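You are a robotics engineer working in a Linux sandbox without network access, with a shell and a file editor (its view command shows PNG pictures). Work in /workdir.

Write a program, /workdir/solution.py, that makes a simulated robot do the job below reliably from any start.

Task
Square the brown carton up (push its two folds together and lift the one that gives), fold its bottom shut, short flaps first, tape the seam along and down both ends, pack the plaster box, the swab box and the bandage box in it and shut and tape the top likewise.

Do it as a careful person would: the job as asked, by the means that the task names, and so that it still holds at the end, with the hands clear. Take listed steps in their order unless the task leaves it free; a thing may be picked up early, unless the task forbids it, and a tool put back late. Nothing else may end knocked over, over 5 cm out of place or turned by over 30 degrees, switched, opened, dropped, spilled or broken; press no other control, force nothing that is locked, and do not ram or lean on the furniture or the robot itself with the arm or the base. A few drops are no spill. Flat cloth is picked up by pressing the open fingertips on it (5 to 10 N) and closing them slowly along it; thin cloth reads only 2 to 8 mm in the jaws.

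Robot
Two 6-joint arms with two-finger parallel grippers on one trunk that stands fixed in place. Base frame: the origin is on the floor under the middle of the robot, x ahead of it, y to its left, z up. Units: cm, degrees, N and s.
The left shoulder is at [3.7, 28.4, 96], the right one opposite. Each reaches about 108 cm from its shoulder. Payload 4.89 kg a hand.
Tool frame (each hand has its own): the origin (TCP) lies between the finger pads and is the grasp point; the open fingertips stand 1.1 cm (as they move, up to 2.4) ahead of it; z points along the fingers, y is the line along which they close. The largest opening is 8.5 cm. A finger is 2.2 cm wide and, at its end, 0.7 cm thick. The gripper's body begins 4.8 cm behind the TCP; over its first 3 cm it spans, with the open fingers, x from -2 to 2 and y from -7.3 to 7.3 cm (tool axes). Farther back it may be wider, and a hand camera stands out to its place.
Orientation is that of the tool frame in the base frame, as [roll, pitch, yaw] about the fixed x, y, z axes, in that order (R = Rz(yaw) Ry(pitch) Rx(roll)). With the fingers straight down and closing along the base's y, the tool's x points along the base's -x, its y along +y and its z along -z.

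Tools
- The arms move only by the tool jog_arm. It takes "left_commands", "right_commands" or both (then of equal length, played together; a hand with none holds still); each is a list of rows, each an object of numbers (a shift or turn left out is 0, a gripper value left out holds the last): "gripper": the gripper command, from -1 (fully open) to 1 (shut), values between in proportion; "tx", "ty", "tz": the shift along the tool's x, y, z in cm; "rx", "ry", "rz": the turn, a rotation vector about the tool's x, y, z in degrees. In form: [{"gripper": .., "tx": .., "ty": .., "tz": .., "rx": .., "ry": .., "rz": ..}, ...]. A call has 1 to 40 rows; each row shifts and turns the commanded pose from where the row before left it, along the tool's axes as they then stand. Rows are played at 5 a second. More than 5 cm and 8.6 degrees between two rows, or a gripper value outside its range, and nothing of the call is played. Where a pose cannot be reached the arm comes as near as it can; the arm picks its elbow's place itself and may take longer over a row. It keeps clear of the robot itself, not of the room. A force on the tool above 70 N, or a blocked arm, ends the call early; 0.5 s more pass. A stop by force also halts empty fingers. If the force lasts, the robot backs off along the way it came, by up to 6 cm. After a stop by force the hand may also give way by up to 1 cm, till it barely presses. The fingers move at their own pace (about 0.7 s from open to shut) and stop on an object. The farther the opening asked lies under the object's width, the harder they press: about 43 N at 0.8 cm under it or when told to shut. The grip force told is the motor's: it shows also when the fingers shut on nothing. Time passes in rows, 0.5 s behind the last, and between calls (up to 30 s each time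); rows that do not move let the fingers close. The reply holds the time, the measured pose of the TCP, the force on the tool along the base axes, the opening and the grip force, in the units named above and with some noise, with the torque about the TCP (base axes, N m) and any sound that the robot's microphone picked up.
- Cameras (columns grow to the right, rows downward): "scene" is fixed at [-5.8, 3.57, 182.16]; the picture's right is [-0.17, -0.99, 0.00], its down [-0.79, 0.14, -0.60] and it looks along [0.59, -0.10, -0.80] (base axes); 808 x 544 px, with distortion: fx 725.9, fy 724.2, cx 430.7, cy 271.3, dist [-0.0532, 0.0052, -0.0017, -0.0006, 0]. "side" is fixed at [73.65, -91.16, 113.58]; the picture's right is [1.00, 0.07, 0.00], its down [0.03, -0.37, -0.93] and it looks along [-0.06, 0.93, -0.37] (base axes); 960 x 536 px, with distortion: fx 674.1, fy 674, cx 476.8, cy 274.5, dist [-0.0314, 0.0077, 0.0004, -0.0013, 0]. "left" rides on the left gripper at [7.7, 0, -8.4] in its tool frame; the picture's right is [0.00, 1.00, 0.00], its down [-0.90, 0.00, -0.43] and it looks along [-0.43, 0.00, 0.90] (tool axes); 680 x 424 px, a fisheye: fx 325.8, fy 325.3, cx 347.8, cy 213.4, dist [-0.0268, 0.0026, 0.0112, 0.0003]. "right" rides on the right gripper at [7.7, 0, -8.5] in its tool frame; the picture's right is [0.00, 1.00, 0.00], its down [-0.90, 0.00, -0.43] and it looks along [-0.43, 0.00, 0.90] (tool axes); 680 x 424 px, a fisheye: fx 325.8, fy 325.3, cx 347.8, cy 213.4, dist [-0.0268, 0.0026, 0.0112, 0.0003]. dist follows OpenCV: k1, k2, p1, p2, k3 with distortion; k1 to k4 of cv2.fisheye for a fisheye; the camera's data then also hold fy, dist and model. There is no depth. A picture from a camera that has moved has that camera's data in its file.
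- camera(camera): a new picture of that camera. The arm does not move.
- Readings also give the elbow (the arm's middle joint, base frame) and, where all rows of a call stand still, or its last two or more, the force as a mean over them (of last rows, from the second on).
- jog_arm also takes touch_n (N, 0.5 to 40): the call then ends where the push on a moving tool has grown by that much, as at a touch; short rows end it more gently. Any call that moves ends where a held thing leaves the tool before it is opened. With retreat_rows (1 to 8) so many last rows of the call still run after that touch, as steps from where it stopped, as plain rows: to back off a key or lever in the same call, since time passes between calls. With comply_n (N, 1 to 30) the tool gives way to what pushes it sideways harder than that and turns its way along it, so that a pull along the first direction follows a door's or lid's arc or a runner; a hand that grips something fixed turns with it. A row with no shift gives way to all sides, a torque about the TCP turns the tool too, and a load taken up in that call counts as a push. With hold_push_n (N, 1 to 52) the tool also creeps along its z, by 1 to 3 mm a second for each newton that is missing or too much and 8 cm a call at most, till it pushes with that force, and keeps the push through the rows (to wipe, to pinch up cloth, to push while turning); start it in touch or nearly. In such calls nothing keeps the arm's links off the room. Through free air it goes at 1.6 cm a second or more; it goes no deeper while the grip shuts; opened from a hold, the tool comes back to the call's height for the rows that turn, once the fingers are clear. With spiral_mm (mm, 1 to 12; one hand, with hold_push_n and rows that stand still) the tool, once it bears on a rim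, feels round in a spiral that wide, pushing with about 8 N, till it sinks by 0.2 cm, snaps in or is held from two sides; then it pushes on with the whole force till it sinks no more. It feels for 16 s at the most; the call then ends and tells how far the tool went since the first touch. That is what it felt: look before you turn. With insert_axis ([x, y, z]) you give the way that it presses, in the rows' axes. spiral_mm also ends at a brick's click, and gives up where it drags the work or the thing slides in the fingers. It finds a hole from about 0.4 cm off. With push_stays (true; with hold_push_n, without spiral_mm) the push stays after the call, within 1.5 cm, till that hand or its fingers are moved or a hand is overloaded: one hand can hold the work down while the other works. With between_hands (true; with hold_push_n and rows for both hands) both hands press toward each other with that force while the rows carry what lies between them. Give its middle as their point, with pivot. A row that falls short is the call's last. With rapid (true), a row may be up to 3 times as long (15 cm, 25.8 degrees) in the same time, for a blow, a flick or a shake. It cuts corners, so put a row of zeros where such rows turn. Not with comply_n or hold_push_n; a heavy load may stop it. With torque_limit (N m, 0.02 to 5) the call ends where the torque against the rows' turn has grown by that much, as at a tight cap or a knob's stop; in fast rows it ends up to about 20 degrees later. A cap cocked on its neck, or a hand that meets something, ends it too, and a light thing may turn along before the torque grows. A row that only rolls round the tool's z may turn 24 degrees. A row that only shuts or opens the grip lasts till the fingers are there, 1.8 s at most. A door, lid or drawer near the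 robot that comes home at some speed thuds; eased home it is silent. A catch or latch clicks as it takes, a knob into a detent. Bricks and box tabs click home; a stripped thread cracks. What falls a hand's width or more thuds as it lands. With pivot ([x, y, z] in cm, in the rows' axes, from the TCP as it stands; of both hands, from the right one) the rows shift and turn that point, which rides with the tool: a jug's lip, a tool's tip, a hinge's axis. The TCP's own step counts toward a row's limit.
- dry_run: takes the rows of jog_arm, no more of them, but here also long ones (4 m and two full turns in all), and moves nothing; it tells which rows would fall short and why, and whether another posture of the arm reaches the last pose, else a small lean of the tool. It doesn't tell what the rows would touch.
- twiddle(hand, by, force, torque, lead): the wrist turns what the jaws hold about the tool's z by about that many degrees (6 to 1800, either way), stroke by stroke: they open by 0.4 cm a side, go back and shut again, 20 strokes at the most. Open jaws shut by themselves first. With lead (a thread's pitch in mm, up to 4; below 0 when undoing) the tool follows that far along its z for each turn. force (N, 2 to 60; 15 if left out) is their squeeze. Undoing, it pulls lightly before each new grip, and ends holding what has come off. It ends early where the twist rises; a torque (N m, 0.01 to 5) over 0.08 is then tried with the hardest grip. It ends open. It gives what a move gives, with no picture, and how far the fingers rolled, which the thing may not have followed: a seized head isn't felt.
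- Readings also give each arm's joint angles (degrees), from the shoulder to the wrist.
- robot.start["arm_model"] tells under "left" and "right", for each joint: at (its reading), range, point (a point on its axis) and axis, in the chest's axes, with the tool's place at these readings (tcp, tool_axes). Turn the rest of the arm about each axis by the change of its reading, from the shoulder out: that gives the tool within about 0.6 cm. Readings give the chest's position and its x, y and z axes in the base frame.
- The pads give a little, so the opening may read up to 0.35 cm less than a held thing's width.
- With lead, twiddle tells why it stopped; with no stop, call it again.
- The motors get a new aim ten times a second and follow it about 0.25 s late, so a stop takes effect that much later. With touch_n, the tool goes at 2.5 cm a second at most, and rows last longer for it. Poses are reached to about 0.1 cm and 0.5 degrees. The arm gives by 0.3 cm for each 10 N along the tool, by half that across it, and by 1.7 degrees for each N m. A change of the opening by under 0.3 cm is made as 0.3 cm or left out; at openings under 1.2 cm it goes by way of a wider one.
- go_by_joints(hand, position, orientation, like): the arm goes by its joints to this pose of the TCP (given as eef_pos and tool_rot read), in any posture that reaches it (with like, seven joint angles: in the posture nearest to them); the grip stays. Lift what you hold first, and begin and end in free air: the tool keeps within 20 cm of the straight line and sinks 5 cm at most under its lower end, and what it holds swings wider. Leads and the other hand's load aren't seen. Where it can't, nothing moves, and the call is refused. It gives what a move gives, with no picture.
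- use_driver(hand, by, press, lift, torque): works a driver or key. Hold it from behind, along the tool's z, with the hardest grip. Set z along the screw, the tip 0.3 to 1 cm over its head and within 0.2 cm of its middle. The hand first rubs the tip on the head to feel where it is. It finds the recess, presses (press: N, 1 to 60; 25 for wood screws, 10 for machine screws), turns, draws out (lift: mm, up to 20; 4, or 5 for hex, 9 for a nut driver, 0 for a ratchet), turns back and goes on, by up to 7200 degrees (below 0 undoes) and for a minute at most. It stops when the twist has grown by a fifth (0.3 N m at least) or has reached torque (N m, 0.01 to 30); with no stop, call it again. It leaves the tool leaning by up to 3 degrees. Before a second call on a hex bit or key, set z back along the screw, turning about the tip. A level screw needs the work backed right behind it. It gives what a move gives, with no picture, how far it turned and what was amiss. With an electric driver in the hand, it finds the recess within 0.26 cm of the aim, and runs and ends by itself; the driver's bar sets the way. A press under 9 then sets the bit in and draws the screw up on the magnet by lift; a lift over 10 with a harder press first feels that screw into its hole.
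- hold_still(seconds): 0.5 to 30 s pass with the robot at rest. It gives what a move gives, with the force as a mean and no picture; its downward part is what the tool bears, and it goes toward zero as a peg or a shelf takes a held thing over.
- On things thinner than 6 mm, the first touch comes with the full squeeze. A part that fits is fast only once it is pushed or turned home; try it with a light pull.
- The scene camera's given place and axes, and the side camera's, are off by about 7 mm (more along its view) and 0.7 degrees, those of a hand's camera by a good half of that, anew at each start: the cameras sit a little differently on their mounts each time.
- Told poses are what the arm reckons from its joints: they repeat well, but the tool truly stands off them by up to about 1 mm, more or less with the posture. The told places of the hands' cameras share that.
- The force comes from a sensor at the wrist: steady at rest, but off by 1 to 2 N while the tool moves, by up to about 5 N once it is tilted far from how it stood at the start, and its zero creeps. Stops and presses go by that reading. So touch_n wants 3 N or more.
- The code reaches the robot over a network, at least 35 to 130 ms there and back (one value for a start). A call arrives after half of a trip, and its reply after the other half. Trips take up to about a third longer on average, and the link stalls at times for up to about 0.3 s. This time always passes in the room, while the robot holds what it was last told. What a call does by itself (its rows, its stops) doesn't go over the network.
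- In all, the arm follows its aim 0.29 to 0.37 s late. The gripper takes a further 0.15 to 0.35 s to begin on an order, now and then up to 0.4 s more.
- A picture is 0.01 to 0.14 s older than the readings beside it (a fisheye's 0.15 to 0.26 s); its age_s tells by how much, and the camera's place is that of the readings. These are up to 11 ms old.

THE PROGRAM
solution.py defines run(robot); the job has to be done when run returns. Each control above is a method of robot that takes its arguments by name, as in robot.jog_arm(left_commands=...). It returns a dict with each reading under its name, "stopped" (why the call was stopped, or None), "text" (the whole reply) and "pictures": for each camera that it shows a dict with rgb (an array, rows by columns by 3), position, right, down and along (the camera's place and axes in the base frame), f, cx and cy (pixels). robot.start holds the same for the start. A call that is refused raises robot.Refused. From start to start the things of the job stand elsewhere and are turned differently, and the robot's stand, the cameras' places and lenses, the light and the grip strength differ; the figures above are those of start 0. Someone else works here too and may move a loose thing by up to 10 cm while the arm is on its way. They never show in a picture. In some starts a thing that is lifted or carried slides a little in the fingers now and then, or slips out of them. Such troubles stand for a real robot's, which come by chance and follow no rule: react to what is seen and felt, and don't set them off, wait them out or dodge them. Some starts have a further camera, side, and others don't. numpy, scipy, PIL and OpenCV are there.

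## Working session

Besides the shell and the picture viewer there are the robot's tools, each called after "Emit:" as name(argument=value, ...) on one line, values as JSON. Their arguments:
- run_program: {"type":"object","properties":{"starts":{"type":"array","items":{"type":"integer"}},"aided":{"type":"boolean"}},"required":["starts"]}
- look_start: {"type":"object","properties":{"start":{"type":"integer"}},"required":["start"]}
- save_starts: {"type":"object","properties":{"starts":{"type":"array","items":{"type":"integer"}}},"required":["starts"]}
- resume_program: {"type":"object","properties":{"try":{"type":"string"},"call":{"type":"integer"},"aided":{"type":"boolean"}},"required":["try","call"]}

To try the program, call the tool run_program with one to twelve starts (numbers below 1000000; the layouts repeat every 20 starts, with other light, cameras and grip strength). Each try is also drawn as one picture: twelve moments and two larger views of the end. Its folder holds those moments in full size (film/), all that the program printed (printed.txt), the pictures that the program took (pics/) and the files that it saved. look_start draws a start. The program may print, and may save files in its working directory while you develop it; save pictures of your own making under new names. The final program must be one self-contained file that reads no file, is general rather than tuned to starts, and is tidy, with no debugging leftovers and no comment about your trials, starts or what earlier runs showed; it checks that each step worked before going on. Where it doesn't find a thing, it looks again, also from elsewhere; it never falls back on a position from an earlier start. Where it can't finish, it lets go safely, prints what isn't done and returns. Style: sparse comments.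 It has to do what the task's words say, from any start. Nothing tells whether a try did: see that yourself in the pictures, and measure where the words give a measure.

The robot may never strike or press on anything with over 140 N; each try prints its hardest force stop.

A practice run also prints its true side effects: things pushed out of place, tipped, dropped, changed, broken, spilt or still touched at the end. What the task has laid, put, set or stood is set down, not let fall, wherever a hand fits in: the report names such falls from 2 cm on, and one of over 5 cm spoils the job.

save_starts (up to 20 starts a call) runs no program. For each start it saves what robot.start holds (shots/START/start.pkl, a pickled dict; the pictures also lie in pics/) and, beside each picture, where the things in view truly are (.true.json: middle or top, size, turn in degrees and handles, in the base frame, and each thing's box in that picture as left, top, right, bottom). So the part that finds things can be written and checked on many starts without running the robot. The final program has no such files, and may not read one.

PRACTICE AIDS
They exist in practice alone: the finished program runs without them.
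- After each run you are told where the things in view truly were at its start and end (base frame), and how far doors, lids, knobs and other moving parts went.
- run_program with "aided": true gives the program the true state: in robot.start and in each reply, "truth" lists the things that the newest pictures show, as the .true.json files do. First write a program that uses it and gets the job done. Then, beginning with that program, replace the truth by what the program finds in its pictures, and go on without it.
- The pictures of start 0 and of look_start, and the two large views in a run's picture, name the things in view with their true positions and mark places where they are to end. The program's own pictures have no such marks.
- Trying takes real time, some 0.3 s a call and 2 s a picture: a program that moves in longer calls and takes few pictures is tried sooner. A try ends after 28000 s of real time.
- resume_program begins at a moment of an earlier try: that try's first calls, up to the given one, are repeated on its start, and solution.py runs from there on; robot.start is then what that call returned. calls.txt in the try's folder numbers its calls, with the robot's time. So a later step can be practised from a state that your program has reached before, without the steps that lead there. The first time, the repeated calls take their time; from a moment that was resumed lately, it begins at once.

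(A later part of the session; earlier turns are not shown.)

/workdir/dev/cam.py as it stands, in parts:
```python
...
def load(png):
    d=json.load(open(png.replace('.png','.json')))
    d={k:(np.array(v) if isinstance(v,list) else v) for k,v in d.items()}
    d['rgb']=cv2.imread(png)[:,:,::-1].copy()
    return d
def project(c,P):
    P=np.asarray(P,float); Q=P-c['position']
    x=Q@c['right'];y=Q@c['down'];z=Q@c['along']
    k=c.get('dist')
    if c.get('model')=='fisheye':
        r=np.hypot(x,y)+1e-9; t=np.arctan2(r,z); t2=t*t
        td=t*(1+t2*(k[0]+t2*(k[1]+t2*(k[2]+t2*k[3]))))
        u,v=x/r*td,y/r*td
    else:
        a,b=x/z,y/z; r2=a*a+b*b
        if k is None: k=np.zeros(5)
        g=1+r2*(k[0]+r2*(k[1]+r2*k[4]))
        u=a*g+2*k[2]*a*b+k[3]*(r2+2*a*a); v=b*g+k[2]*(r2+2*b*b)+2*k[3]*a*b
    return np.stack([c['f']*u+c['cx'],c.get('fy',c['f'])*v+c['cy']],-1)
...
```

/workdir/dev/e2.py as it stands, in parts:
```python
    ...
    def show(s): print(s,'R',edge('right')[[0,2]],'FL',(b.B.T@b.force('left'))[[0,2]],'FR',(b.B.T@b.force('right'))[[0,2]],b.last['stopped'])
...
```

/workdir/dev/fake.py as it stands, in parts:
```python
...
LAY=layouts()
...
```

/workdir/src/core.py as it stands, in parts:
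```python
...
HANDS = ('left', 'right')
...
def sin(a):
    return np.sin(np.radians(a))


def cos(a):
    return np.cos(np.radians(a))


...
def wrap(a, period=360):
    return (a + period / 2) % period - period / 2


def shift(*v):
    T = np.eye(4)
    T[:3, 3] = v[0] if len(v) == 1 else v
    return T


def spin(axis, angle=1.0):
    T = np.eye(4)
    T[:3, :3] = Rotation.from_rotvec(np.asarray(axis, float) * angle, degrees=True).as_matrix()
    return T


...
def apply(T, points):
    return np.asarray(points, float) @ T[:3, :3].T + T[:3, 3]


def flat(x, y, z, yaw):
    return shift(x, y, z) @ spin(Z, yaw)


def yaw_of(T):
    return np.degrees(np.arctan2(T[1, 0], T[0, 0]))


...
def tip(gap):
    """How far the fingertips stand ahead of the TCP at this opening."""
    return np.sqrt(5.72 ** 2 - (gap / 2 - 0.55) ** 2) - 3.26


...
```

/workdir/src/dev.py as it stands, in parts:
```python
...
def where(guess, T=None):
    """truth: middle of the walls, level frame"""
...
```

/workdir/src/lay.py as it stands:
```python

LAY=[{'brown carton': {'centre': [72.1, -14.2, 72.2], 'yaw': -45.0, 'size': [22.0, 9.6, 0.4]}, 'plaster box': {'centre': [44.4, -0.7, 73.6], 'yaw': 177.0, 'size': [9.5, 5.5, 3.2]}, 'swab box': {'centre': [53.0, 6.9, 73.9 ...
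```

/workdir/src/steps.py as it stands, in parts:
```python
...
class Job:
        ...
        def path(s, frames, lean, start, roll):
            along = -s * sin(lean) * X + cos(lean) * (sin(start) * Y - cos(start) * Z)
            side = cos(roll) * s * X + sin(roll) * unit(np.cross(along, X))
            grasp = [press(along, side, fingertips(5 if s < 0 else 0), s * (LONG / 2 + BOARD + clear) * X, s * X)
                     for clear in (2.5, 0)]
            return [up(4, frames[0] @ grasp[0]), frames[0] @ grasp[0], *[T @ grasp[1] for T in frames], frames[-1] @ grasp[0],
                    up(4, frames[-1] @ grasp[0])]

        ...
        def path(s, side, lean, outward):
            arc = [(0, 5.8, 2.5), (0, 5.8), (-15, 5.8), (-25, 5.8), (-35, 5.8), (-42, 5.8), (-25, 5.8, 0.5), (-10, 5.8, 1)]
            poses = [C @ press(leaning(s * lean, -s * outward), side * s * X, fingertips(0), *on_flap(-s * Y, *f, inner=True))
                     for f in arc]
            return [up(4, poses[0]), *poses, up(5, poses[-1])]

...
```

View /workdir/v/a.png

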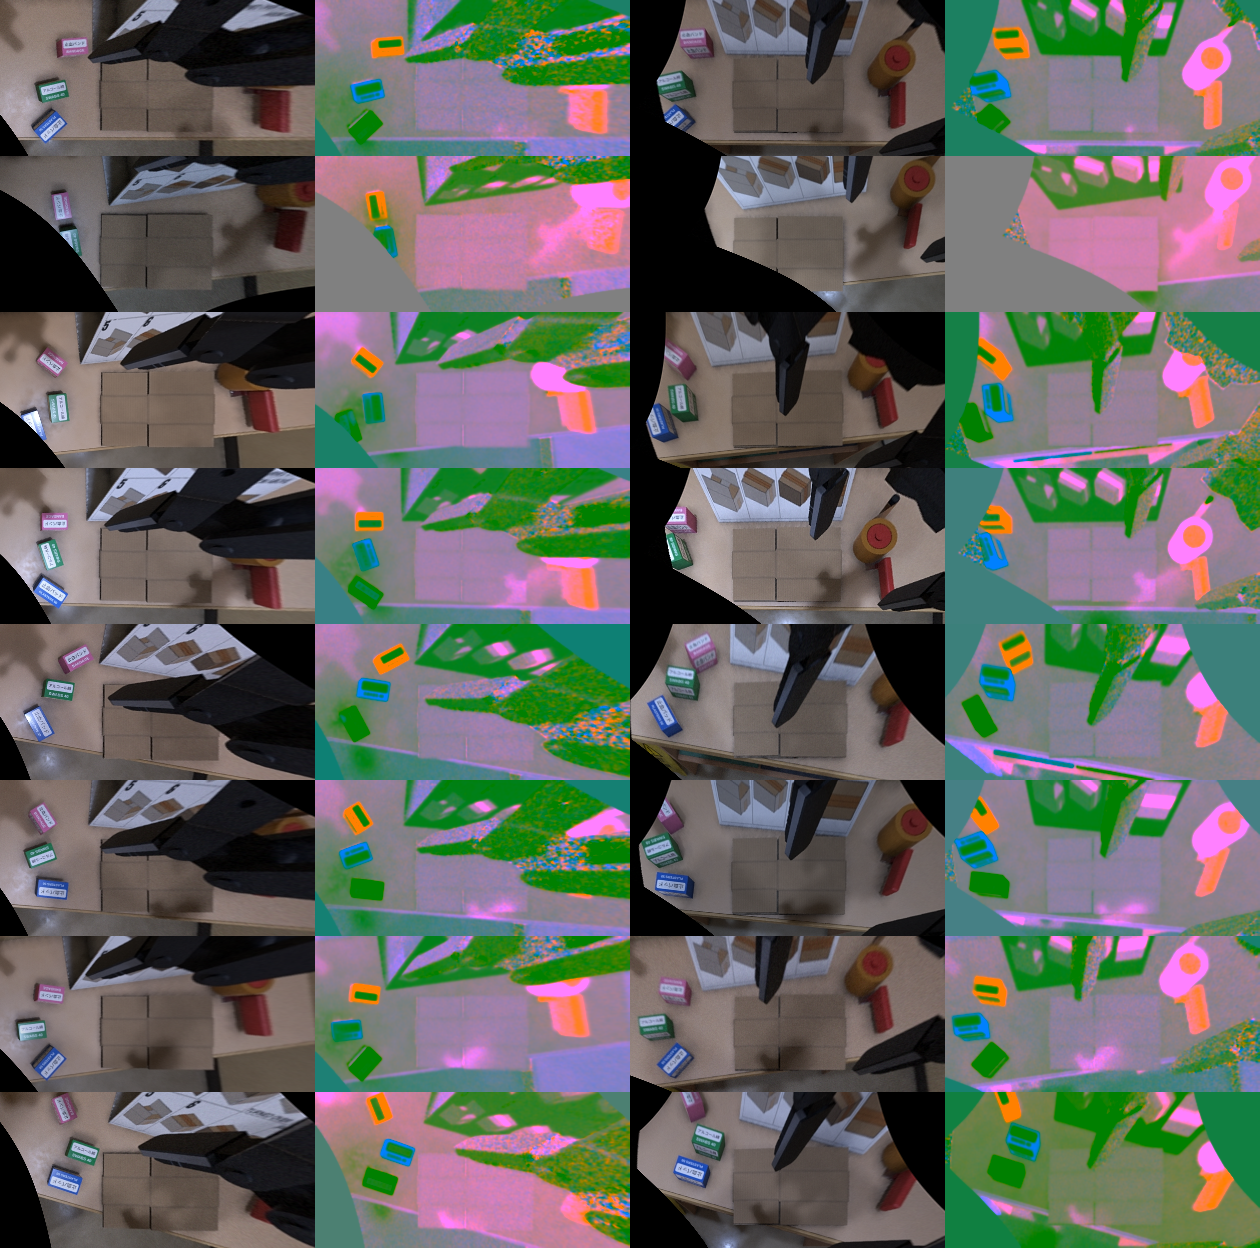

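```bash
cd /workdir; cat > src/eyes.py <<'E'


# ---------------------------------------------------------------- pictures

class View:
    """A picture with its camera; `tone` holds the log of its brightness, red over green and green over blue."""

    def __init__(self, picture, offset=(0, 0, 0)):
        self.axes = np.array([picture[k] for k in ('right', 'down', 'along')], np.float32)
        self.place = np.float32(picture['position'] + np.dot(offset, self.axes))
        self.focal = np.float32([picture['f'], picture.get('fy', picture['f'])])
        self.centre = np.float32([picture['cx'], picture['cy']])
        self.dist = np.float32([*picture.get('dist', ()), 0, 0, 0, 0, 0])
        self.fisheye = picture.get('model') == 'fisheye'
        rgb = cv2.GaussianBlur(np.float32(picture['rgb']), (0, 0), 0.7)
        r, g, b = np.log(rgb + 6).transpose(2, 0, 1)
        self.tone = np.dstack([(r + g + b) / 3, r - g, g - b])
        self.hidden = rgb.max(2) < 4

    def pixels(self, points):
        x, y, z = np.moveaxis((np.float32(points) - self.place) @ self.axes.T, -1, 0)
        k, r = self.dist, np.hypot(x, y) + 1e-6
        if self.fisheye:
            t = np.arctan2(r, z)
            scale = t * (1 + t * t * (k[0] + t * t * (k[1] + t * t * (k[2] + t * t * k[3])))) / r
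        else:
            t = np.minimum(r / np.maximum(z, 1e-3), 1.5)
            scale = t * (1 + t * t * (k[0] + t * t * k[1])) / r
        return x * scale * self.focal[0] + self.centre[0], y * scale * self.focal[1] + self.centre[1]

    def rays(self, columns, rows):
        points = np.float64(np.dstack([np.ravel(columns), np.ravel(rows)]))
        K = np.array([[self.focal[0], 0, self.centre[0]], [0, self.focal[1], self.centre[1]], [0, 0, 1]])
        undo = cv2.fisheye.undistortPoints if self.fisheye else cv2.undistortPoints
        d = np.column_stack([undo(points, K, np.float64(self.dist[:4])).reshape(-1, 2), np.ones(points.shape[1])]) @ self.axes
        return d / norm(d, axis=1, keepdims=True)

    def hide(self, centres, radii):
        """Leaves out what lies behind these balls."""
        height, width = self.hidden.shape
        columns, rows = np.meshgrid(np.arange(2, width, 4), np.arange(2, height, 4))
        away = centres - self.place
        near = norm(away, axis=1) > radii + 0.5
        hit = self.rays(columns, rows) @ away[near].T > np.sqrt((away[near] ** 2).sum(1) - radii[near] ** 2)
        self.hidden |= cv2.resize(np.uint8(hit.any(1)).reshape(rows.shape), (width, height)) > 0

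    def layer(self, image, blur=0):
        image = np.float32(image).reshape(*self.hidden.shape, -1)
        if blur > 0.5:
            image = cv2.GaussianBlur(image, (0, 0), blur).reshape(image.shape)
        return np.where(self.hidden[..., None], np.float32('nan'), image)

    def read(self, layer, points):
        columns, rows = (a.reshape(len(points), -1) for a in self.pixels(points))
        values = cv2.remap(layer, columns, rows, cv2.INTER_LINEAR, borderValue=(np.nan,) * 4)
        return values.reshape(*points.shape[:-1], -1)


def edges(lines, piece):
    """Cuts lines (start, end, the normals of their two faces) into pieces of the same form."""
    pieces = []
    for a, b, *faces in np.array(lines, float):
        n = max(1, round(norm(b - a) / piece))
        pieces += [(a + (b - a) * i / n, a + (b - a) * (i + 1) / n, *faces) for i in range(n)]
    return np.float32(pieces)


def cuboid(size, piece, T=np.eye(4)):
    """The edges of a block that stands on the origin of T."""
    axes, half = T[:3, :3].T, np.asarray(size) / 2
    lines = []
    for k, s, t in itertools.product(range(3), (-1, 1), (-1, 1)):
        i, j = (k + 1) % 3, (k + 2) % 3
        middle = T[:3, 3] + half[2] * axes[2] + s * half[i] * axes[i] + t * half[j] * axes[j]
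        lines.append((middle - half[k] * axes[k], middle + half[k] * axes[k], s * axes[i], t * axes[j]))
    return edges(lines, piece)


def contrast(view, layer, model, poses, reach):
    """For each pose of a model, how well its edges show, summed, and how many of them could show."""
    R, at = np.float32(poses[:, :3, :3].transpose(0, 2, 1)), np.float32(poses[:, None, :3, 3])
    along = (model[:, 1] - model[:, 0]) @ R
    middle = (model[:, 1] + model[:, 0]) / 2 @ R + at
    ray = middle - view.place
    distance = norm(ray, axis=-1, keepdims=True)
    facing = np.minimum((model[:, 2] @ R * ray).sum(-1), (model[:, 3] @ R * ray).sum(-1)) < -0.05 * distance[..., 0]
    across = np.cross(along, ray)
    across *= np.maximum(reach, 1.2 * distance / view.focal[0]) / (norm(across, axis=-1, keepdims=True) + 1e-6)
    points = middle[:, :, None] + along[:, :, None] * np.float32([[-0.33], [0], [0.33]])
    step = view.read(layer, points + across[:, :, None]) - view.read(layer, points - across[:, :, None])
    step = norm(step.mean(2), axis=-1)
    seen = facing & np.isfinite(step)
    return np.where(seen, step / (step + 0.15), 0).sum(1), seen.sum(1)


def search(score, guess, span, step, fine, motion=None, keep=6):
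    """The pose near a guess with the best score, from grids that grow finer; score(poses, step) rates them."""
    def poses(places):
        if motion:
            return motion(places)
        D = np.tile(np.eye(4), (len(places), 1, 1))
        D[:, :2, 3] = places[:, :2]
        D[:, :3, :3] = Rotation.from_euler('z', places[:, 2], degrees=True).as_matrix()
        return guess @ D

    def rate(places):
        return np.concatenate([score(poses(places[i:i + 4000]), step[0]) for i in range(0, len(places), 4000)])

    step = np.array(step, float)
    places = np.array(list(itertools.product(*[np.arange(-round(a / b), round(a / b) + 1) * b for a, b in zip(span, step)])))
    around = np.array(list(itertools.product((-2, -1, 0, 1, 2), repeat=len(step))))
    while True:
        scores, best = rate(places), []
        while len(best) < keep and scores.max() > -np.inf:
            best.append((scores.max(), places[scores.argmax()]))
            scores[np.abs((places - best[-1][1]) / step).max(1) < 2.5] = -np.inf
        if step[0] <= fine:
            return poses(best[0][1][None])[0], best[0][0]
        step, keep = step / 2, max(1, keep // 2)
        places = np.concatenate([place + around * step for _, place in best[:keep * 2]])


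def fit(views, model, guess, span, step, image=lambda view: view.tone * (1, 2, 2), fine=0.07, **how):
    """Finds a model of edges in the views; gives its pose and how well it shows, from 0 to 1."""
    images, layers = [image(view) for view in views], {}

    def score(poses, reach):
        if reach not in layers:
            layers[reach] = [v.layer(i, 0.25 * reach * v.focal[0] / norm(guess[:3, 3] - v.place)) for v, i in zip(views, images)]
        shown, seen = np.sum([contrast(v, l, model, poses, 0.6 * reach) for v, l in zip(views, layers[reach])], 0)
        return shown / np.maximum(seen, 0.3 * len(model) * len(views))

    return search(score, guess, span, step, fine, **how)


def camera_offset(picture, T, gap):
    """How far a hand's camera sits from where it is told to be, from where the finger pads show."""
    view = View(picture)
    lines = []
    for s in (-1, 1):
        corners = [(-1.1, 0, -3), (-1.1, 0, 0), (1.1, 0, 0), (1.1, 0.7, 0), (1.1, 0.7, -1), (1.1, 0, 0), (1.1, 0, -3.4)]
        corners = [(x, s * (gap / 2 + y), tip(gap) + z) for x, y, z in corners]
        lines += [(corners[i], corners[i + 1], X, X) for i in (0, 1, 2, 3, 5)]
    found, score = fit([view], edges(lines, 0.55), T, (1.2,) * 3, (0.15,) * 3, lambda v: v.tone[..., 0] / 2, 0.015,
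                       motion=lambda places: np.array([shift(p) for p in places]) @ T)
    return view.axes @ (T - found)[:3, 3], score
E
cat > dev/vis.py <<'E'
import sys,pickle,time; sys.path.insert(0,'/workdir/dev')
from fake import LAY
exec(''.join(open(f'/workdir/src/{n}.py').read() for n in ('core','eyes')))
np.set_printoptions(precision=2,suppress=True,linewidth=200)
def start(i): return pickle.load(open(f'/workdir/shots/{i}/start.pkl','rb'))
def tpose(s,h):
    T=shift(s[h+'_eef_pos']); T[:3,:3]=Rotation.from_euler('xyz',s[h+'_tool_rot'],degrees=True).as_matrix(); return T
def draw(im,view,model,T,col=(0,255,0),k=1):
    for a,b,n1,n2 in model:
        P=apply(T,[a,b]); r=P.mean(0)-view.place
        if min((T[:3,:3]@n1)@r,(T[:3,:3]@n2)@r)<0:
            u,v=view.pixels(P); cv2.polylines(im,[np.int32((np.c_[u,v]*k+(k-1)/2)*8)],False,col,1,cv2.LINE_AA,3)
E
cat > /tmp/c1.py <<'E'
exec(open('/workdir/dev/vis.py').read())
O=[]
for i in range(20):
    s=start(i); t=time.time(); out=[]
    for h in HANDS:
        o,sc=camera_offset(s['pictures'][h],tpose(s,h),s[h+'_finger_gap']); O.append(o); out+=[o,round(float(sc),2)]
    print(i,*out,round(time.time()-t,1))
O=np.array(O); print(O.mean(0),O.std(0)); np.save('/tmp/off.npy',O)
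E
python3 /tmp/c1.py
```

```text
0 [-0.29  0.05 -0.47] 0.53 [-0.3  -0.08 -0.23] 0.54 0.3
1 [-0.53  0.42  0.05] 0.5 [ 0.33  0.28 -0.14] 0.57 0.2
2 [-0.34 -0.01  0.53] 0.54 [-0.23  0.78  0.74] 0.55 0.2
3 [0.38 0.36 0.94] 0.54 [-0.29  0.18  0.16] 0.54 0.2
4 [-0.09  0.21  0.52] 0.54 [ 0.01  0.43 -0.02] 0.54 0.2
5 [ 0.75 -0.41 -0.39] 0.52 [-0.15 -0.26 -0.2 ] 0.57 0.2
6 [ 0.15 -0.01  0.38] 0.54 [-0.4  -0.25  0.74] 0.56 0.2
7 [-0.35  0.37 -0.28] 0.54 [-0.49  0.39 -0.71] 0.56 0.2
8 [ 0.15 -0.18  0.6 ] 0.55 [-0.27  0.02  0.18] 0.55 0.2
9 [ 0.11 -0.01  0.69] 0.55 [ 0.12 -0.31  0.41] 0.53 0.2
10 [-0.05  0.25  0.38] 0.55 [-0.04 -0.03 -0.22] 0.54 0.2
11 [0.23 0.42 0.19] 0.6 [ 0.   -0.6  -1.04] 0.55 0.2
12 [-0.1   0.25 -0.12] 0.55 [0.17 0.14 0.83] 0.52 0.2
13 [-0.06  0.27  0.74] 0.54 [ 0.2   0.07 -0.09] 0.59 0.3
14 [-0.34 -0.08  0.24] 0.54 [ 0.44 -0.14  1.01] 0.55 0.3
15 [-0.06 -0.1  -0.55] 0.58 [ 0.38 -0.03  0.06] 0.54 0.2
16 [ 0.18 -0.03 -0.54] 0.55 [ 0.11 -0.01  0.73] 0.55 0.2
17 [-0.01  0.16  0.96] 0.55 [-0.   -0.1   0.57] 0.55 0.2
18 [-0.32  0.01 -0.  ] 0.54 [ 0.01 -0.05  0.02] 0.52 0.2
19 [-0.05 -0.01 -0.83] 0.56 [-0.08  0.4  -0.19] 0.52 0.2
[-0.03  0.07  0.14] [0.27 0.26 0.52]
```

```bash
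cd /workdir; cat > /tmp/c2.py <<'E'
exec(open('/workdir/dev/vis.py').read())
O=np.load('/tmp/off.npy').reshape(20,2,3)
S={}
for i in range(20):
    s=start(i); T=LAY[i]
    for k,h in enumerate(HANDS):
        v=View(s['pictures'][h],O[i,k]); lay=v.layer(v.tone)
        F=flat(*T['brown carton']['centre'][:2],72,T['brown carton']['yaw']); G=flat(*T['red tape gun']['centre'],T['red tape gun']['yaw'])
        pts={'carton':apply(F,[(u,w,.8) for u in (-8,-2,8,14,22) for w in (-9,-2)]),'table':apply(F,[(-13,w,0) for w in (-6,-3,0,3)]+[(28,w,0) for w in (-6,-3,0,3)]),
             'red':apply(G,[(a,-1.7,1) for a in (-13,-11,-9,-7)]),'orange':apply(G,[(3.45+4.4*cos(a),.95+4.4*sin(a),2.4) for a in range(0,360,45)]),
             'white':apply(F@shift(7.6,13.85,0)@spin(X,-26),[(u,0,z) for u in range(-15,16,3) for z in (3,5,8)])}
        for n in ('plaster box','swab box','bandage box'):
            t=T[n]; B=flat(*t['centre'],t['yaw']); a,b,c=np.array(t['size'])/2
            pts[n]=apply(B,[(x*(a-.3),y*(b-.3),c) for x in (-1,0,1) for y in (-1,0,1) if x or y])
        ref=np.median(v.tone[20:200,100:580].reshape(-1,3),0)
        for n,p in pts.items():
            c=v.read(lay,np.float32(p)[None])[0]; c=c[np.isfinite(c[:,0])&(c[:,0]>3.3)]
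            if len(c)>=.6*len(p): S.setdefault(n,[]).append(np.median(c,0))
        S.setdefault('ref',[]).append(ref)
for n,c in S.items(): print(n,len(c),*np.percentile(c,[3,15,50,85,97],axis=0).T)
E
python3 /tmp/c2.py
```

```text
carton 38 [4.39 4.44 4.56 4.71 4.77] [0.08 0.1  0.14 0.16 0.18] [0.04 0.05 0.09 0.11 0.13]
table 38 [4.66 4.74 4.87 5.   5.09] [0.05 0.08 0.12 0.14 0.16] [-0.01  0.01  0.03  0.06  0.08]
red 35 [3.49 3.86 4.41 4.84 4.94] [0.07 0.11 0.71 0.99 1.06] [-0.13 -0.1  -0.01  0.06  0.09]
plaster box 27 [4.41 4.49 4.72 4.95 5.11] [-0.45 -0.37 -0.28 -0.12 -0.07] [-0.65 -0.6  -0.52 -0.38 -0.29]
swab box 34 [4.26 4.38 4.62 4.83 5.  ] [-0.81 -0.63 -0.44 -0.28 -0.2 ] [-0.05  0.03  0.11  0.21  0.26]
bandage box 32 [4.61 4.71 4.88 5.01 5.1 ] [0.24 0.28 0.41 0.48 0.5 ] [-0.4  -0.38 -0.33 -0.25 -0.15]
ref 40 [4.41 4.51 4.74 4.92 4.99] [-0.01  0.03  0.08  0.12  0.14] [-0.04 -0.02  0.02  0.05  0.06]
orange 28 [3.45 3.6  4.19 4.66 4.77] [-0.03  0.04  0.25  0.37  0.53] [-0.2  -0.15  0.09  0.63  0.66]
white 35 [3.45 3.54 4.7  4.87 4.92] [-0.08 -0.04  0.01  0.05  0.12] [-0.18 -0.16 -0.12 -0.07  0.06]
```

```bash
cd /workdir; cat >> src/eyes.py <<'E'


COLOURS = {'plaster box': lambda a, b: (a < -0.1) & (b < -0.3),
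           'swab box': lambda a, b: (a < -0.22) & (b > -0.12),
           'bandage box': lambda a, b: (a > 0.2) & (b < -0.17),
           'red': lambda a, b: (a > 0.55) & (b > -0.17) & (b < 0.3),
           'orange': lambda a, b: (a > 0.2) & (b > 0.36)}
BOXES = {'plaster box': (9.5, 5.5, 3.2), 'swab box': (8.5, 5.5, 3.8), 'bandage box': (8.0, 5.2, 3.6)}


def coloured(view, name):
    return COLOURS[name](view.tone[..., 1], view.tone[..., 2]) & ~view.hidden & (view.tone[..., 0] > 3.2)


def patches(view, name, height):
    """The patches of a colour as they would lie at this height: area, middle and the hull's mask."""
    mask = cv2.morphologyEx(np.uint8(coloured(view, name)), cv2.MORPH_OPEN, np.ones((2, 2), np.uint8))
    count, labels = cv2.connectedComponents(cv2.dilate(mask, np.ones((9, 9), np.uint8)))
    found = []
    for k in range(1, count):
        rows, columns = np.nonzero((labels == k) & (mask > 0))
        hull = cv2.convexHull(np.column_stack([columns, rows]))[:, 0]
        rays = view.rays(*hull.T)
        if len(rows) > 40 and rays[:, 2].max() < -0.2:
            points = view.place + rays * (height - view.place[2]) / rays[:, 2:]
            found.append((cv2.contourArea(np.float32(points[:, :2])), (points.max(0) + points.min(0)) / 2,
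                          cv2.fillConvexPoly(np.zeros_like(mask), hull, 1)))
    return found


def find_box(views, name, height, allowed):
    """A small box that stands at this height: the pose of its foot, its size as it lies, and how well it shows."""
    seen = [(view, middle, mask) for view in views for area, middle, mask in patches(view, name, height + 2)
            if 12 < area < 160 and allowed(middle)]
    best, tried = (None, None, 0), []
    for _, middle, _ in seen:
        if any(norm(middle - other) < 3 for other in tried):
            continue
        tried.append(middle)
        masks = {view: mask for view, other, mask in seen if norm(middle - other) < 5}
        for order, cost in (((0, 1, 2), 0), ((0, 2, 1), 0.02), ((1, 2, 0), 0.04)):
            size = np.array(BOXES[name])[list(order)]
            T, score = fit(list(masks), cuboid(size, 1.5), flat(*middle[:2], height, 0), (2.4, 2.4, 90), (0.6, 0.6, 10),
                           lambda view: 0.2 * cv2.GaussianBlur(np.float32(masks[view]), (0, 0), 1), 0.08)
            if score - cost > best[2]:
                best = T, size, score - cost
    return best
E
cat > /tmp/c3.py <<'E'
exec(open('/workdir/dev/vis.py').read())
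O=np.load('/tmp/off.npy').reshape(20,2,3)
E={0:[],1:[]}
for i in range(20):
  s=start(i); T=LAY[i]; h='left'; out=[]; t0=time.time()
  for use in (1,):
    v=View(s['pictures'][h],O[i,0]*use)
    for n in BOXES:
        t=T[n]; B=flat(*t['centre'][:2],72,t['yaw'])
        u,w=v.pixels(apply(B,[(x*5,y*3,z) for x in(-1,1) for y in (-1,1) for z in (0,3.5)]))
        if u.min()<10 or u.max()>670 or w.min()<3 or w.max()>260: continue
        P,size,sc=find_box([v],n,72,lambda p:True)
        if P is None: out.append(n+' none'); continue
        e=np.r_[(P-B)[:2,3],wrap(yaw_of(P)-t['yaw'],180)]; E[use].append(e); out.append(f'{e} {sc:.2f} {"" if tuple(size)==BOXES[n] else size}')
  print(i,*out,round(time.time()-t0,1))
for k in (1,): print(np.mean(E[k],0),np.std(E[k],0),np.median(np.abs(E[k]),0))
E
python3 /tmp/c3.py
```

```text
0 [0.42 0.4  0.5 ] 0.31  [ 0.5   0.09 -0.5 ] 0.34  0.4
1 [0.48 0.34 0.75] 0.33  0.2
2 [ 0.22 -0.17 -1.  ] 0.33  [ 0.16 -0.13 -0.75] 0.37  0.4
3 0.0
4 [0.23 0.36 0.25] 0.28  [0.01 0.26 0.25] 0.31  0.4
5 [ 0.44 -0.05  1.25] 0.25  [ 0.54 -0.22 -1.  ] 0.31  0.4
6 [0.09 0.08 0.25] 0.47  0.2
7 [0.17 0.14 0.  ] 0.32  [ 0.29 -0.07  0.5 ] 0.30  0.4
8 [ 0.08  0.17 -0.25] 0.34  [0.04 0.08 0.  ] 0.37  0.4
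9 [ 0.19 -0.04 -0.5 ] 0.37  [0.33 0.04 0.25] 0.31  0.4
10 [0.57 0.28 0.  ] 0.28  [ 0.55  0.16 -0.25] 0.40  [0.54 0.04 2.5 ] 0.29  0.5
11 [ 0.17  0.2  -0.5 ] 0.29  0.2
12 [ 0.14  0.38 -0.5 ] 0.28  [0.34 0.14 0.  ] 0.37  [ 0.26  0.26 -0.75] 0.36  0.6
13 [ 0.38 -0.2   1.25] 0.25  [ 0.06 -0.21  0.25] 0.31 [8.  3.6 5.2] 0.4
14 [-0.    0.23 -0.75] 0.28  [0.03 0.11 0.25] 0.36  0.4
15 [0.16 0.36 0.  ] 0.32  [ 0.32 -0.14 -2.75] 0.27  [0.11 0.07 1.25] 0.28  0.5
16 [ 0.29  0.16 -0.25] 0.33  [ 0.14 -0.16 -0.5 ] 0.41  0.4
17 [ 0.15  0.16 -0.5 ] 0.27  [ 0.29 -0.16 -0.75] 0.34  [-0.06  0.03 -1.75] 0.30  0.6
18 [ 0.33 -0.02  1.25] 0.26  [ 0.37 -0.17 -1.  ] 0.36  [0.16 0.04 1.5 ] 0.39  0.6
19 [ 0.37 -0.18 -1.  ] 0.34  [ 0.74 -0.02  0.25] 0.34  [ 0.48  0.19 -0.5 ] 0.37  0.6
[ 0.27  0.07 -0.08] [0.18 0.18 0.92] [0.26 0.16 0.5 ]
```

```bash
cd /workdir; cat > /tmp/c4.py <<'E'
exec(open('/workdir/dev/vis.py').read())
O=np.load('/tmp/off.npy').reshape(20,2,3); ims=[]
for i,n in ((0,'swab box'),(5,'bandage box'),(10,'plaster box'),(10,'swab box'),(13,'bandage box'),(19,'swab box'),(15,'plaster box'),(17,'bandage box')):
    s=start(i); t=LAY[i][n]; v=View(s['pictures']['left'],O[i,0]); B=flat(*t['centre'][:2],72,t['yaw'])
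    k=3; im=cv2.resize(s['pictures']['left']['rgb'][:,:,::-1],None,fx=k,fy=k,interpolation=cv2.INTER_CUBIC).copy()
    m=cv2.resize(np.uint8(coloured(v,n)),None,fx=k,fy=k,interpolation=cv2.INTER_NEAREST); cs,_=cv2.findContours(m,cv2.RETR_EXTERNAL,cv2.CHAIN_APPROX_NONE); cv2.drawContours(im,cs,-1,(0,255,255),1)
    draw(im,v,cuboid(BOXES[n],20),B,(0,0,255),k)
    u,w=(np.array(v.pixels(apply(B,[0,0,2])))*k).astype(int); im=np.pad(im,((160,160),(160,160),(0,0))); ims.append(im[w+20:w+300,u:u+320])
cv2.imwrite('/workdir/v/a.png',np.vstack([np.hstack(ims[:4]),np.hstack(ims[4:])]))
E
python3 /tmp/c4.py
```

```text
(no output)
```

View /workdir/v/a.png

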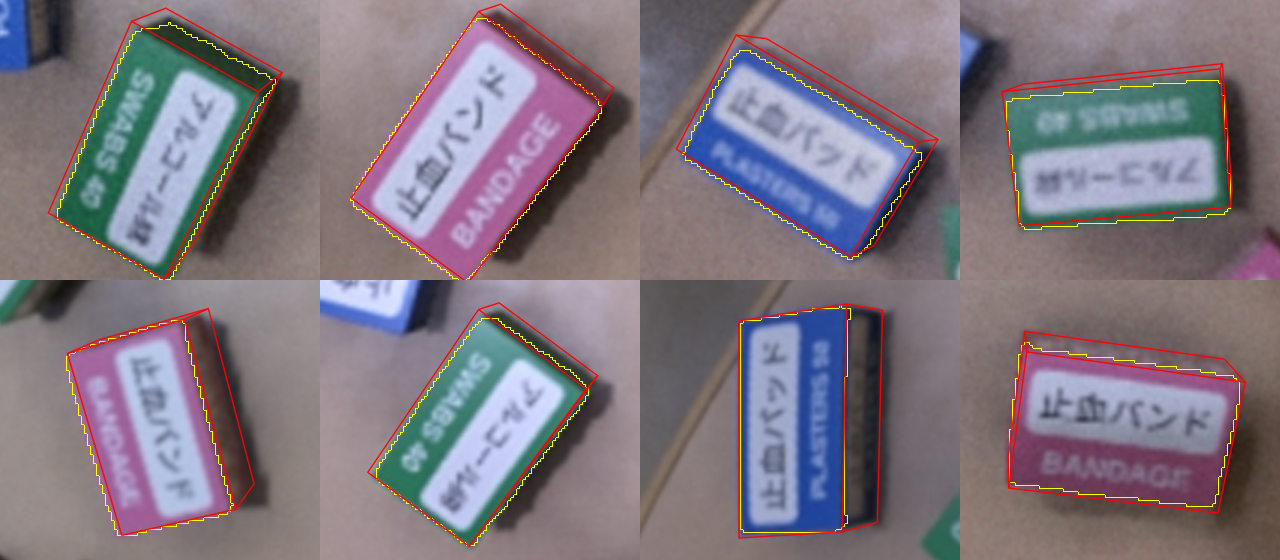

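```bash
cd /workdir; python3 - <<'E'
s=open('src/eyes.py').read()
a=s.index("            T, score = fit(list(masks)")
b=s.index("            if score - cost > best[2]")
s=s[:a]+"""            T, _ = fit(list(masks), cuboid(size, 1.5), flat(*middle[:2], height, 0), (2.4, 2.4, 90), (0.6, 0.6, 10),
                       lambda view: 0.2 * cv2.GaussianBlur(np.float32(masks[view]), (0, 0), 1), 0.3)
            T, score = fit(list(masks), cuboid(size, 1.5), T, (0.75, 0.75, 6), (0.15, 0.15, 2), fine=0.08, keep=2)
"""+s[b:]
open('src/eyes.py','w').write(s)
E
python3 /tmp/c3.py | cut -c1-120 | tail -21
cat > /tmp/c5.py <<'E'
exec(open('/workdir/dev/vis.py').read())
O=np.load('/tmp/off.npy').reshape(20,2,3); ims=[]
for i,h in ((2,1),(5,1),(7,1),(10,1),(13,1),(19,1)):
    s=start(i); t=LAY[i]['red tape gun']; v=View(s['pictures'][HANDS[h]],O[i,h]); G=flat(*t['centre'][:2],72,t['yaw'])
    print(i,apply(inv(G),v.place))
    for z in (3.9,5.4):
        a,b=np.meshgrid(np.arange(-17,17,.06),np.arange(8,-8,-.06)); im=v.read(np.float32(s['pictures'][HANDS[h]]['rgb'][:,:,::-1]),apply(G,np.dstack([a,b,0*a+z]))); im=np.uint8(np.clip(np.nan_to_num(im)*1.4,0,255))
        P=lambda x,y:(int((x+17)/.06),int((8-y)/.06))
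        cv2.rectangle(im,P(-15.3,-.6),P(-2.7,-2.8),(0,255,0)); cv2.circle(im,P(3.45,.95),int(5.3/.06),(0,255,0)); cv2.circle(im,P(3.45,.95),int(3.6/.06),(0,255,0)); cv2.circle(im,P(14.2,-5.05),20,(0,255,0))
        ims.append(cv2.resize(im,None,fx=.75,fy=.75,interpolation=cv2.INTER_AREA))
cv2.imwrite('/workdir/v/a.png',np.vstack([np.hstack(ims[k:k+2]) for k in range(0,12,2)]))
E
python3 /tmp/c5.py
```

```text
0 [0.27 0.25 0.  ] 0.83  [ 0.23  0.1  -2.  ] 0.82  0.5
1 [0.36 0.17 1.  ] 0.78  0.2
2 [ 0.02 -0.13 -1.  ] 0.82  [-0.   -0.22 -1.  ] 0.79  0.5
3 0.0
4 [-0.01  0.21  0.  ] 0.78  [-0.06  0.11  1.  ] 0.76  0.5
5 [ 0.25 -0.1   0.  ] 0.85  [ 0.19 -0.06  0.  ] 0.81  0.5
6 [ 0.02 -0.06  0.  ] 0.87  0.3
7 [-0.02  0.05 -1.  ] 0.76  [ 0.   -0.09  0.  ] 0.74  0.4
8 [-0.04  0.08 -1.  ] 0.80  [-0.04  0.01 -1.  ] 0.80  0.5
9 [ 0.11 -0.1   0.  ] 0.80  [0.14 0.05 1.  ] 0.83  0.5
10 [0.34 0.   0.  ] 0.76  [ 0.42  0.01 -1.  ] 0.79  [ 0.36 -0.1   0.  ] 0.72  0.6
11 [ 0.01  0.06 -1.  ] 0.74  0.2
12 [ 0.18 -0.02 -1.  ] 0.80  [0.12 0.1  0.  ] 0.84  [0.02 0.17 1.  ] 0.77  0.6
13 [ 0.25 -0.18  0.  ] 0.80  [ 0.09 -0.16  0.  ] 0.78  0.5
14 [-0.04 -0.02 -1.  ] 0.80  [-0.07  0.06  0.  ] 0.78  0.4
15 [-0.03  0.07  0.  ] 0.83  [ 0.05 -0.1  -2.  ] 0.78  [-0.05 -0.12  0.  ] 0.75  0.6
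16 [ 0.14 -0.11  0.  ] 0.78  [ 0.1  -0.24 -1.  ] 0.79  0.5
17 [-0.02 -0.13  0.  ] 0.78  [ 0.05 -0.12  0.  ] 0.85  [-0.08 -0.17  0.  ] 0.74  0.7
18 [ 0.1  -0.18  1.  ] 0.77  [ 0.13 -0.14  0.  ] 0.83  [ 0.07 -0.06  1.  ] 0.79  0.7
19 [0.24 0.04 0.  ] 0.82  [0.29 0.03 0.  ] 0.82  [ 0.18  0.05 -1.  ] 0.77  0.6
[ 0.1  -0.02 -0.22] [0.14 0.12 0.75] [0.09 0.1  0.  ]
2 [-26.81  46.07  35.87]
5 [-29.69  39.83  34.39]
7 [-19.67  28.19  37.38]
10 [-31.4   42.28  39.13]
13 [-25.23  24.91  37.47]
19 [-30.1   47.49  32.26]
```

View /workdir/v/a.png

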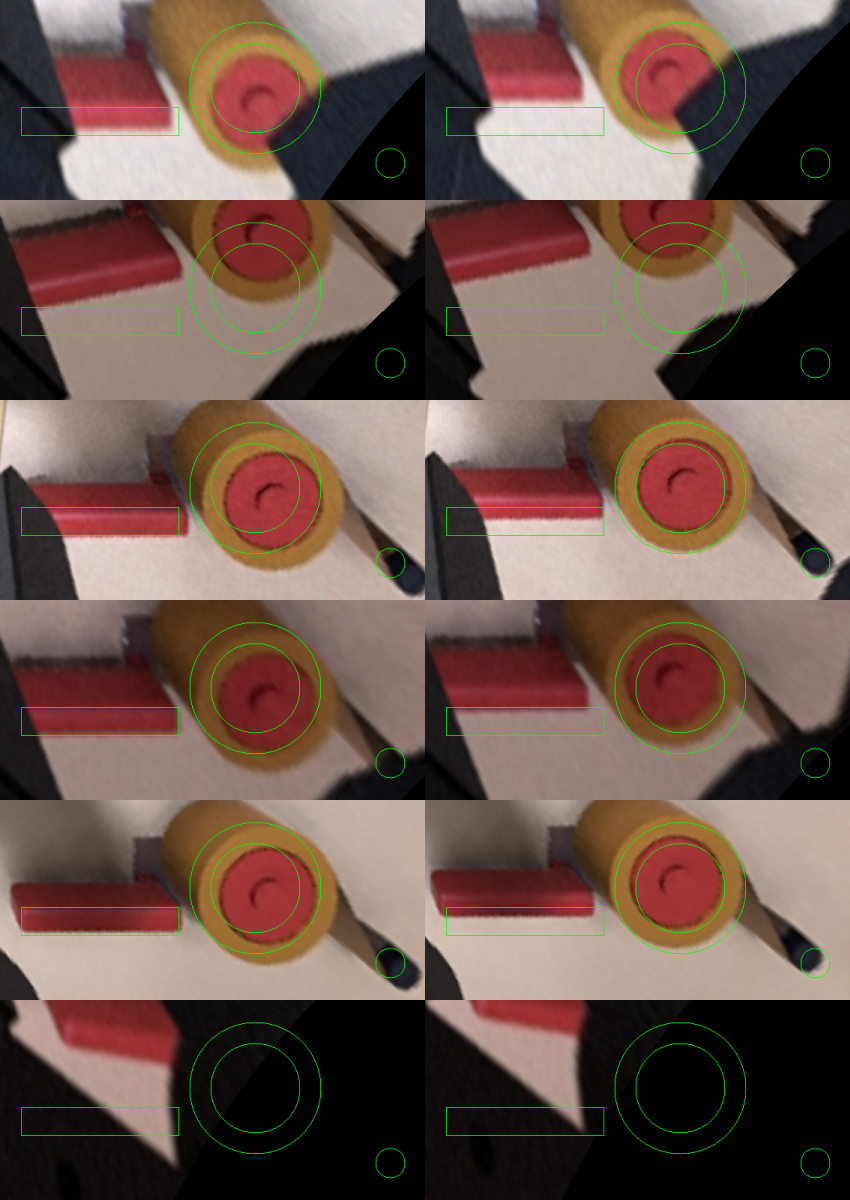

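```bash
cd /workdir; python3 - <<'E'
s=open('src/eyes.py').read()
s=s.replace("corners = [(x, s * (gap / 2 + y), tip(gap) + z) for x, y, z in corners]","corners = [(x + 0.1, s * (gap / 2 + y), tip(gap) - 0.1 + z) for x, y, z in corners]")
open('src/eyes.py','w').write(s)
E
python3 /tmp/c1.py | tail -1; python3 /tmp/c3.py | tail -1
cat >> dev/vis.py <<'E'
import json,glob
def pic(path):
    d=json.load(open(path.replace('.png','.json'))); d['rgb']=cv2.imread(path)[:,:,::-1].copy(); return d
def show(ims,cols,f='a'):
    H=max(i.shape[0] for i in ims); W=max(i.shape[1] for i in ims); ims=[np.pad(i,((0,H-i.shape[0]),(0,W-i.shape[1]),(0,0))) for i in ims]
    while len(ims)%cols: ims.append(ims[0]*0)
    cv2.imwrite(f'/workdir/v/{f}.png',np.vstack([np.hstack(ims[k:k+cols]) for k in range(0,len(ims),cols)]))
E
cat > /tmp/c6.py <<'E'
exec(open('/workdir/dev/vis.py').read())
O=np.load('/tmp/off.npy').reshape(20,2,3)
V=[View(pic('/workdir/runs/037_start13/pics/237_left.png'),O[13,0]),View(pic('/workdir/runs/037_start13/pics/238_right.png'),O[13,1]),View(start(13)['pictures']['right'],O[13,1]),View(start(13)['pictures']['left'],O[13,0])]
L=flat(87,4.2,72,-45)@shift(0,-9.65,0)
def sheet(lean,length,w=42):
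    c=apply(spin(X,-lean),[(-w/2,0,0),(w/2,0,0),(w/2,0,length),(-w/2,0,length)]); n=apply(spin(X,-lean),-Y)
    return edges([(c[i],c[(i+1)%4],n,n) for i in range(4)],2)
R=[]
for lean in range(18,40,2):
    T,sc=fit(V,sheet(lean,26.5/cos(lean)),L,(.9,.9,2),(.3,.3,1)); print(lean,round(float(sc),3),(inv(L)@T)[:3,3],round(yaw_of(T),1)); R.append((sc,lean,T))
_,lean,T=max(R,key=lambda r:r[0]); ims=[]
for v,p in zip(V[:2],('237_left','238_right')):
    im=cv2.imread(f'/workdir/runs/037_start13/pics/{p}.png'); draw(im,v,sheet(lean,26.5/cos(lean)),T); draw(im,v,cuboid((22.7,15.7,10.3),30),flat(64.4,-10.5,72,-46),(0,0,255)); ims.append(im)
show(ims,2)
E
python3 /tmp/c6.py
```

```text
[-0.03  0.03  0.01] [0.27 0.25 0.52]
[ 0.02 -0.05 -0.2 ] [0.14 0.12 0.8 ] [0.11 0.1  0.  ]
18 0.512 [-0.08  0.04  0.  ] -45.0
20 0.505 [-0.15  0.04  0.  ] -45.2
22 0.523 [-0.15  0.07  0.  ] -45.1
24 0.529 [-0.26  0.04  0.  ] -45.4
26 0.569 [-0.26  0.08  0.  ] -45.4
28 0.602 [-0.15  0.    0.  ] -44.6
30 0.598 [-0.15 -0.11  0.  ] -44.8
32 0.567 [0.11 0.   0.  ] -44.8
34 0.545 [ 0.15 -0.04  0.  ] -44.8
36 0.509 [ 0.26 -0.08  0.  ] -44.8
38 0.497 [ 0.19 -0.    0.  ] -44.9
```

View /workdir/v/a.png

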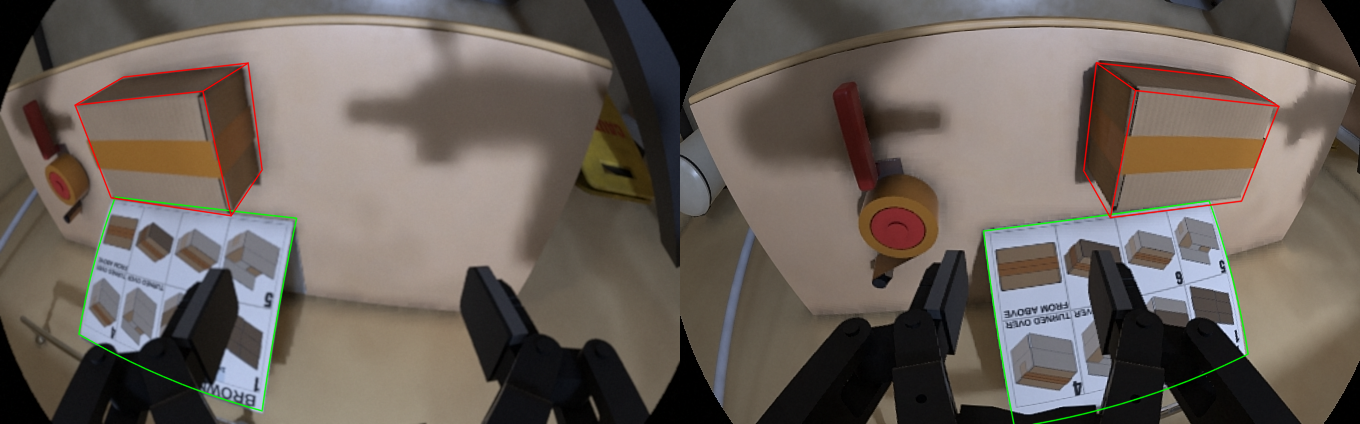

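```bash
cd /workdir; cat >> src/eyes.py <<'E'


def find_leaflet(views, height):
    """The middle of the foot of the leaflet, which stands along the back of the table."""
    inner = apply(LEAFLET, [(u, 0, w) for u in np.linspace(-19.5, 19.5, 9) for w in np.linspace(1.5, 28.5, 5)])
    outer = np.vstack([apply(LEAFLET, [(u, 0, w) for u in (-24, 24) for w in np.linspace(2, 28, 5)]),
                       [(u, -3, 0) for u in np.linspace(-20, 20, 8)]])
    layers = []
    for view in views:
        light, a, b = np.moveaxis(view.tone - np.median(view.tone[~view.hidden], axis=0), -1, 0)
        layers.append(view.layer(np.clip(-b / 0.1 - 0.3, 0, 1) * (np.abs(a + 0.07) < 0.15) * (light > -0.4), 3))

    def score(poses, _):
        points = np.vstack([inner, outer]) @ poses[:, :3, :3].transpose(0, 2, 1) + poses[:, None, :3, 3]
        white = sum(np.nan_to_num(view.read(layer, points)[..., 0]) for view, layer in zip(views, layers))
        return white[:, :len(inner)].mean(1) - white[:, len(inner):].mean(1)

    L, _ = search(score, flat(70, 0, height, 0) @ spin(Z, -90), (66, 48, 100), (6, 6, 10), 1.5, keep=12)
    return settle_leaflet(views, L, 3)


def settle_leaflet(views, L, span):
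    corners = apply(LEAFLET, [(-21, 0, 0), (21, 0, 0), (21, 0, 30.2), (-21, 0, 30.2)])
    sheet = edges([(corners[k - 1], corners[k], -LEAFLET[:3, 1], -LEAFLET[:3, 1]) for k in range(4)], 3)
    return fit(views, sheet, L, (span, span, 2 * span, span), (1, 1, 2, 1), fine=0.13, keep=2,
               motion=lambda places: np.array([L @ flat(x, y, z, yaw) for x, y, yaw, z in places]))
E
sed -i "s/^BOXES = /LEAFLET = spin(X, -29)\nBOXES = /" src/eyes.py
cat > /tmp/c7.py <<'E'
exec(open('/workdir/dev/vis.py').read())
O=np.load('/tmp/off.npy').reshape(20,2,3); out=[]
for i in range(20):
    s=start(i); t0=time.time(); P=s['pictures']
    V=[View(P[h],O[i,k]) for k,h in enumerate(HANDS)]+[View(P[c]) for c in ('scene',) if c in P]
    L,sc=find_leaflet(V,72); t1=time.time()-t0
    c=LAY[i]['brown carton']; F=flat(*c['centre'][:2],72,c['yaw']); l=LAY[i].get('carton leaflet')
    L0=L.copy(); L0[2,3]=72
    E,se=fit(V[:2],edges([((-45,0,0),(45,0,0),Z,Z)],3),L0@shift(0,-27,0),(0,7,3),(.5,.5,1))
    C,s2=fit(V[:2],cuboid((37.4,24.6,.8),3),L0@shift(0,-25,0),(18,8,24),(1,1,4))
    D=inv(F@shift(7.5,0,0))@C
    print(i,L[:3,3],round(yaw_of(L),1),round(float(sc),2),(inv(flat(*l['centre'][:2],72,l['yaw'])@shift(0,-9.65,0))@L)[:3,3] if l else '', 'edge',(inv(L0)@E)[1,3].round(1),round(yaw_of(E),1),round(float(se),2),'carton',D[:2,3],round(yaw_of(D),1),round(float(s2),2),round(t1,1),round(time.time()-t0,1)); out.append([L,E])
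np.save('/tmp/leaf.npy',out)
E
python3 /tmp/c7.py
```

```text
0 [ 84.56 -10.85  74.62] -43.5 0.61  edge -27.0 -45.4 0.59 carton [16.46 -3.56] -11.0 0.39 0.7 1.7
1 [74.54 -3.5  73.5 ] -43.2 0.61 [-0.72  0.36  1.5 ] edge -29.6 -44.5 0.44 carton [0.14 0.21] -1.2 0.5 0.6 1.7
2 [79.88 -2.38 72.88] -45.5 0.65  edge -30.1 -45.2 0.61 carton [15.6  -2.78] -0.5 0.4 0.6 1.6
3 [ 55.   -22.5   73.12] -91.2 0.54 [-0.7   0.15  1.12] edge -34.9 -96.0 0.0 carton [7.06 0.31] 1.3 0.46 0.6 1.7
4 [ 78.65 -10.06  72.75] -45.2 0.6  edge -28.4 -44.9 0.57 carton [0.03 0.  ] 0.0 0.5 0.6 1.7
5 [85.81 -7.88 71.25] -44.5 0.58  edge -29.0 -45.2 0.65 carton [ 0.46 -0.5 ] -2.0 0.47 0.6 1.5
6 [84.18  6.72 73.  ] -42.0 0.57 [-0.17  0.1   1.  ] edge -29.8 -45.2 0.58 carton [ 0.35 -0.02] 0.8 0.47 0.6 1.5
7 [80.5  -3.18 73.12] -43.5 0.58  edge -29.9 -45.1 0.66 carton [15.2  -3.21] -1.0 0.47 0.6 1.6
8 [84.35 -0.91 72.38] -45.0 0.65 [-0.45 -0.57  0.38] edge -29.3 -45.0 0.47 carton [ 0.03 -0.46] -1.2 0.54 0.6 1.6
9 [92.32 -6.18 71.12] -44.2 0.61  edge -31.0 -45.2 0.62 carton [ 0.31 -0.09] -0.2 0.52 0.6 1.5
10 [80.02  5.3  73.75] -45.7 0.57  edge -29.2 -44.5 0.57 carton [15.59 -2.85] -0.2 0.47 0.6 1.6
11 [78.72 -3.54 74.62] -43.5 0.6  edge -27.1 -45.4 0.6 carton [15.12 -2.61] -0.2 0.45 0.6 1.6
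12 [86.49 -5.06 73.88] -44.5 0.57  edge -26.4 -45.4 0.62 carton [ 0.29 -3.93] 1.8 0.38 0.6 1.6
13 [79.7  -2.38 72.25] -45.7 0.65  edge -29.8 -45.5 0.65 carton [16.66 -2.8 ] 0.0 0.42 0.6 1.6
14 [84.03 -6.35 69.38] -44.0 0.59 [ 0.41  0.09 -2.62] edge -29.8 -44.6 0.51 carton [0.37 0.07] -0.7 0.5 0.6 1.6
15 [92.15 -4.5  71.75] -44.2 0.58  edge -32.1 -45.4 0.53 carton [ 0.33 -0.14] 0.5 0.51 0.6 1.6
16 [83.32 -0.18 73.  ] -45.0 0.58  edge -29.0 -45.2 0.64 carton [16.05 -3.92] 0.0 0.44 0.6 1.5
17 [84.65  7.94 71.25] -44.7 0.57  edge -30.8 -45.0 0.5 carton [ 0.58 -0.04] -0.5 0.51 0.6 1.6
18 [90.65 -6.   72.25] -45.2 0.63 [-0.18 -0.    0.25] edge -28.8 -45.0 0.65 carton [16.25 -2.93] 0.0 0.52 0.6 1.6
19 [81.82 -3.09 73.25] -44.0 0.53  edge -30.5 -45.2 0.62 carton [0.48 0.24] 0.3 0.51 0.6 1.6
```

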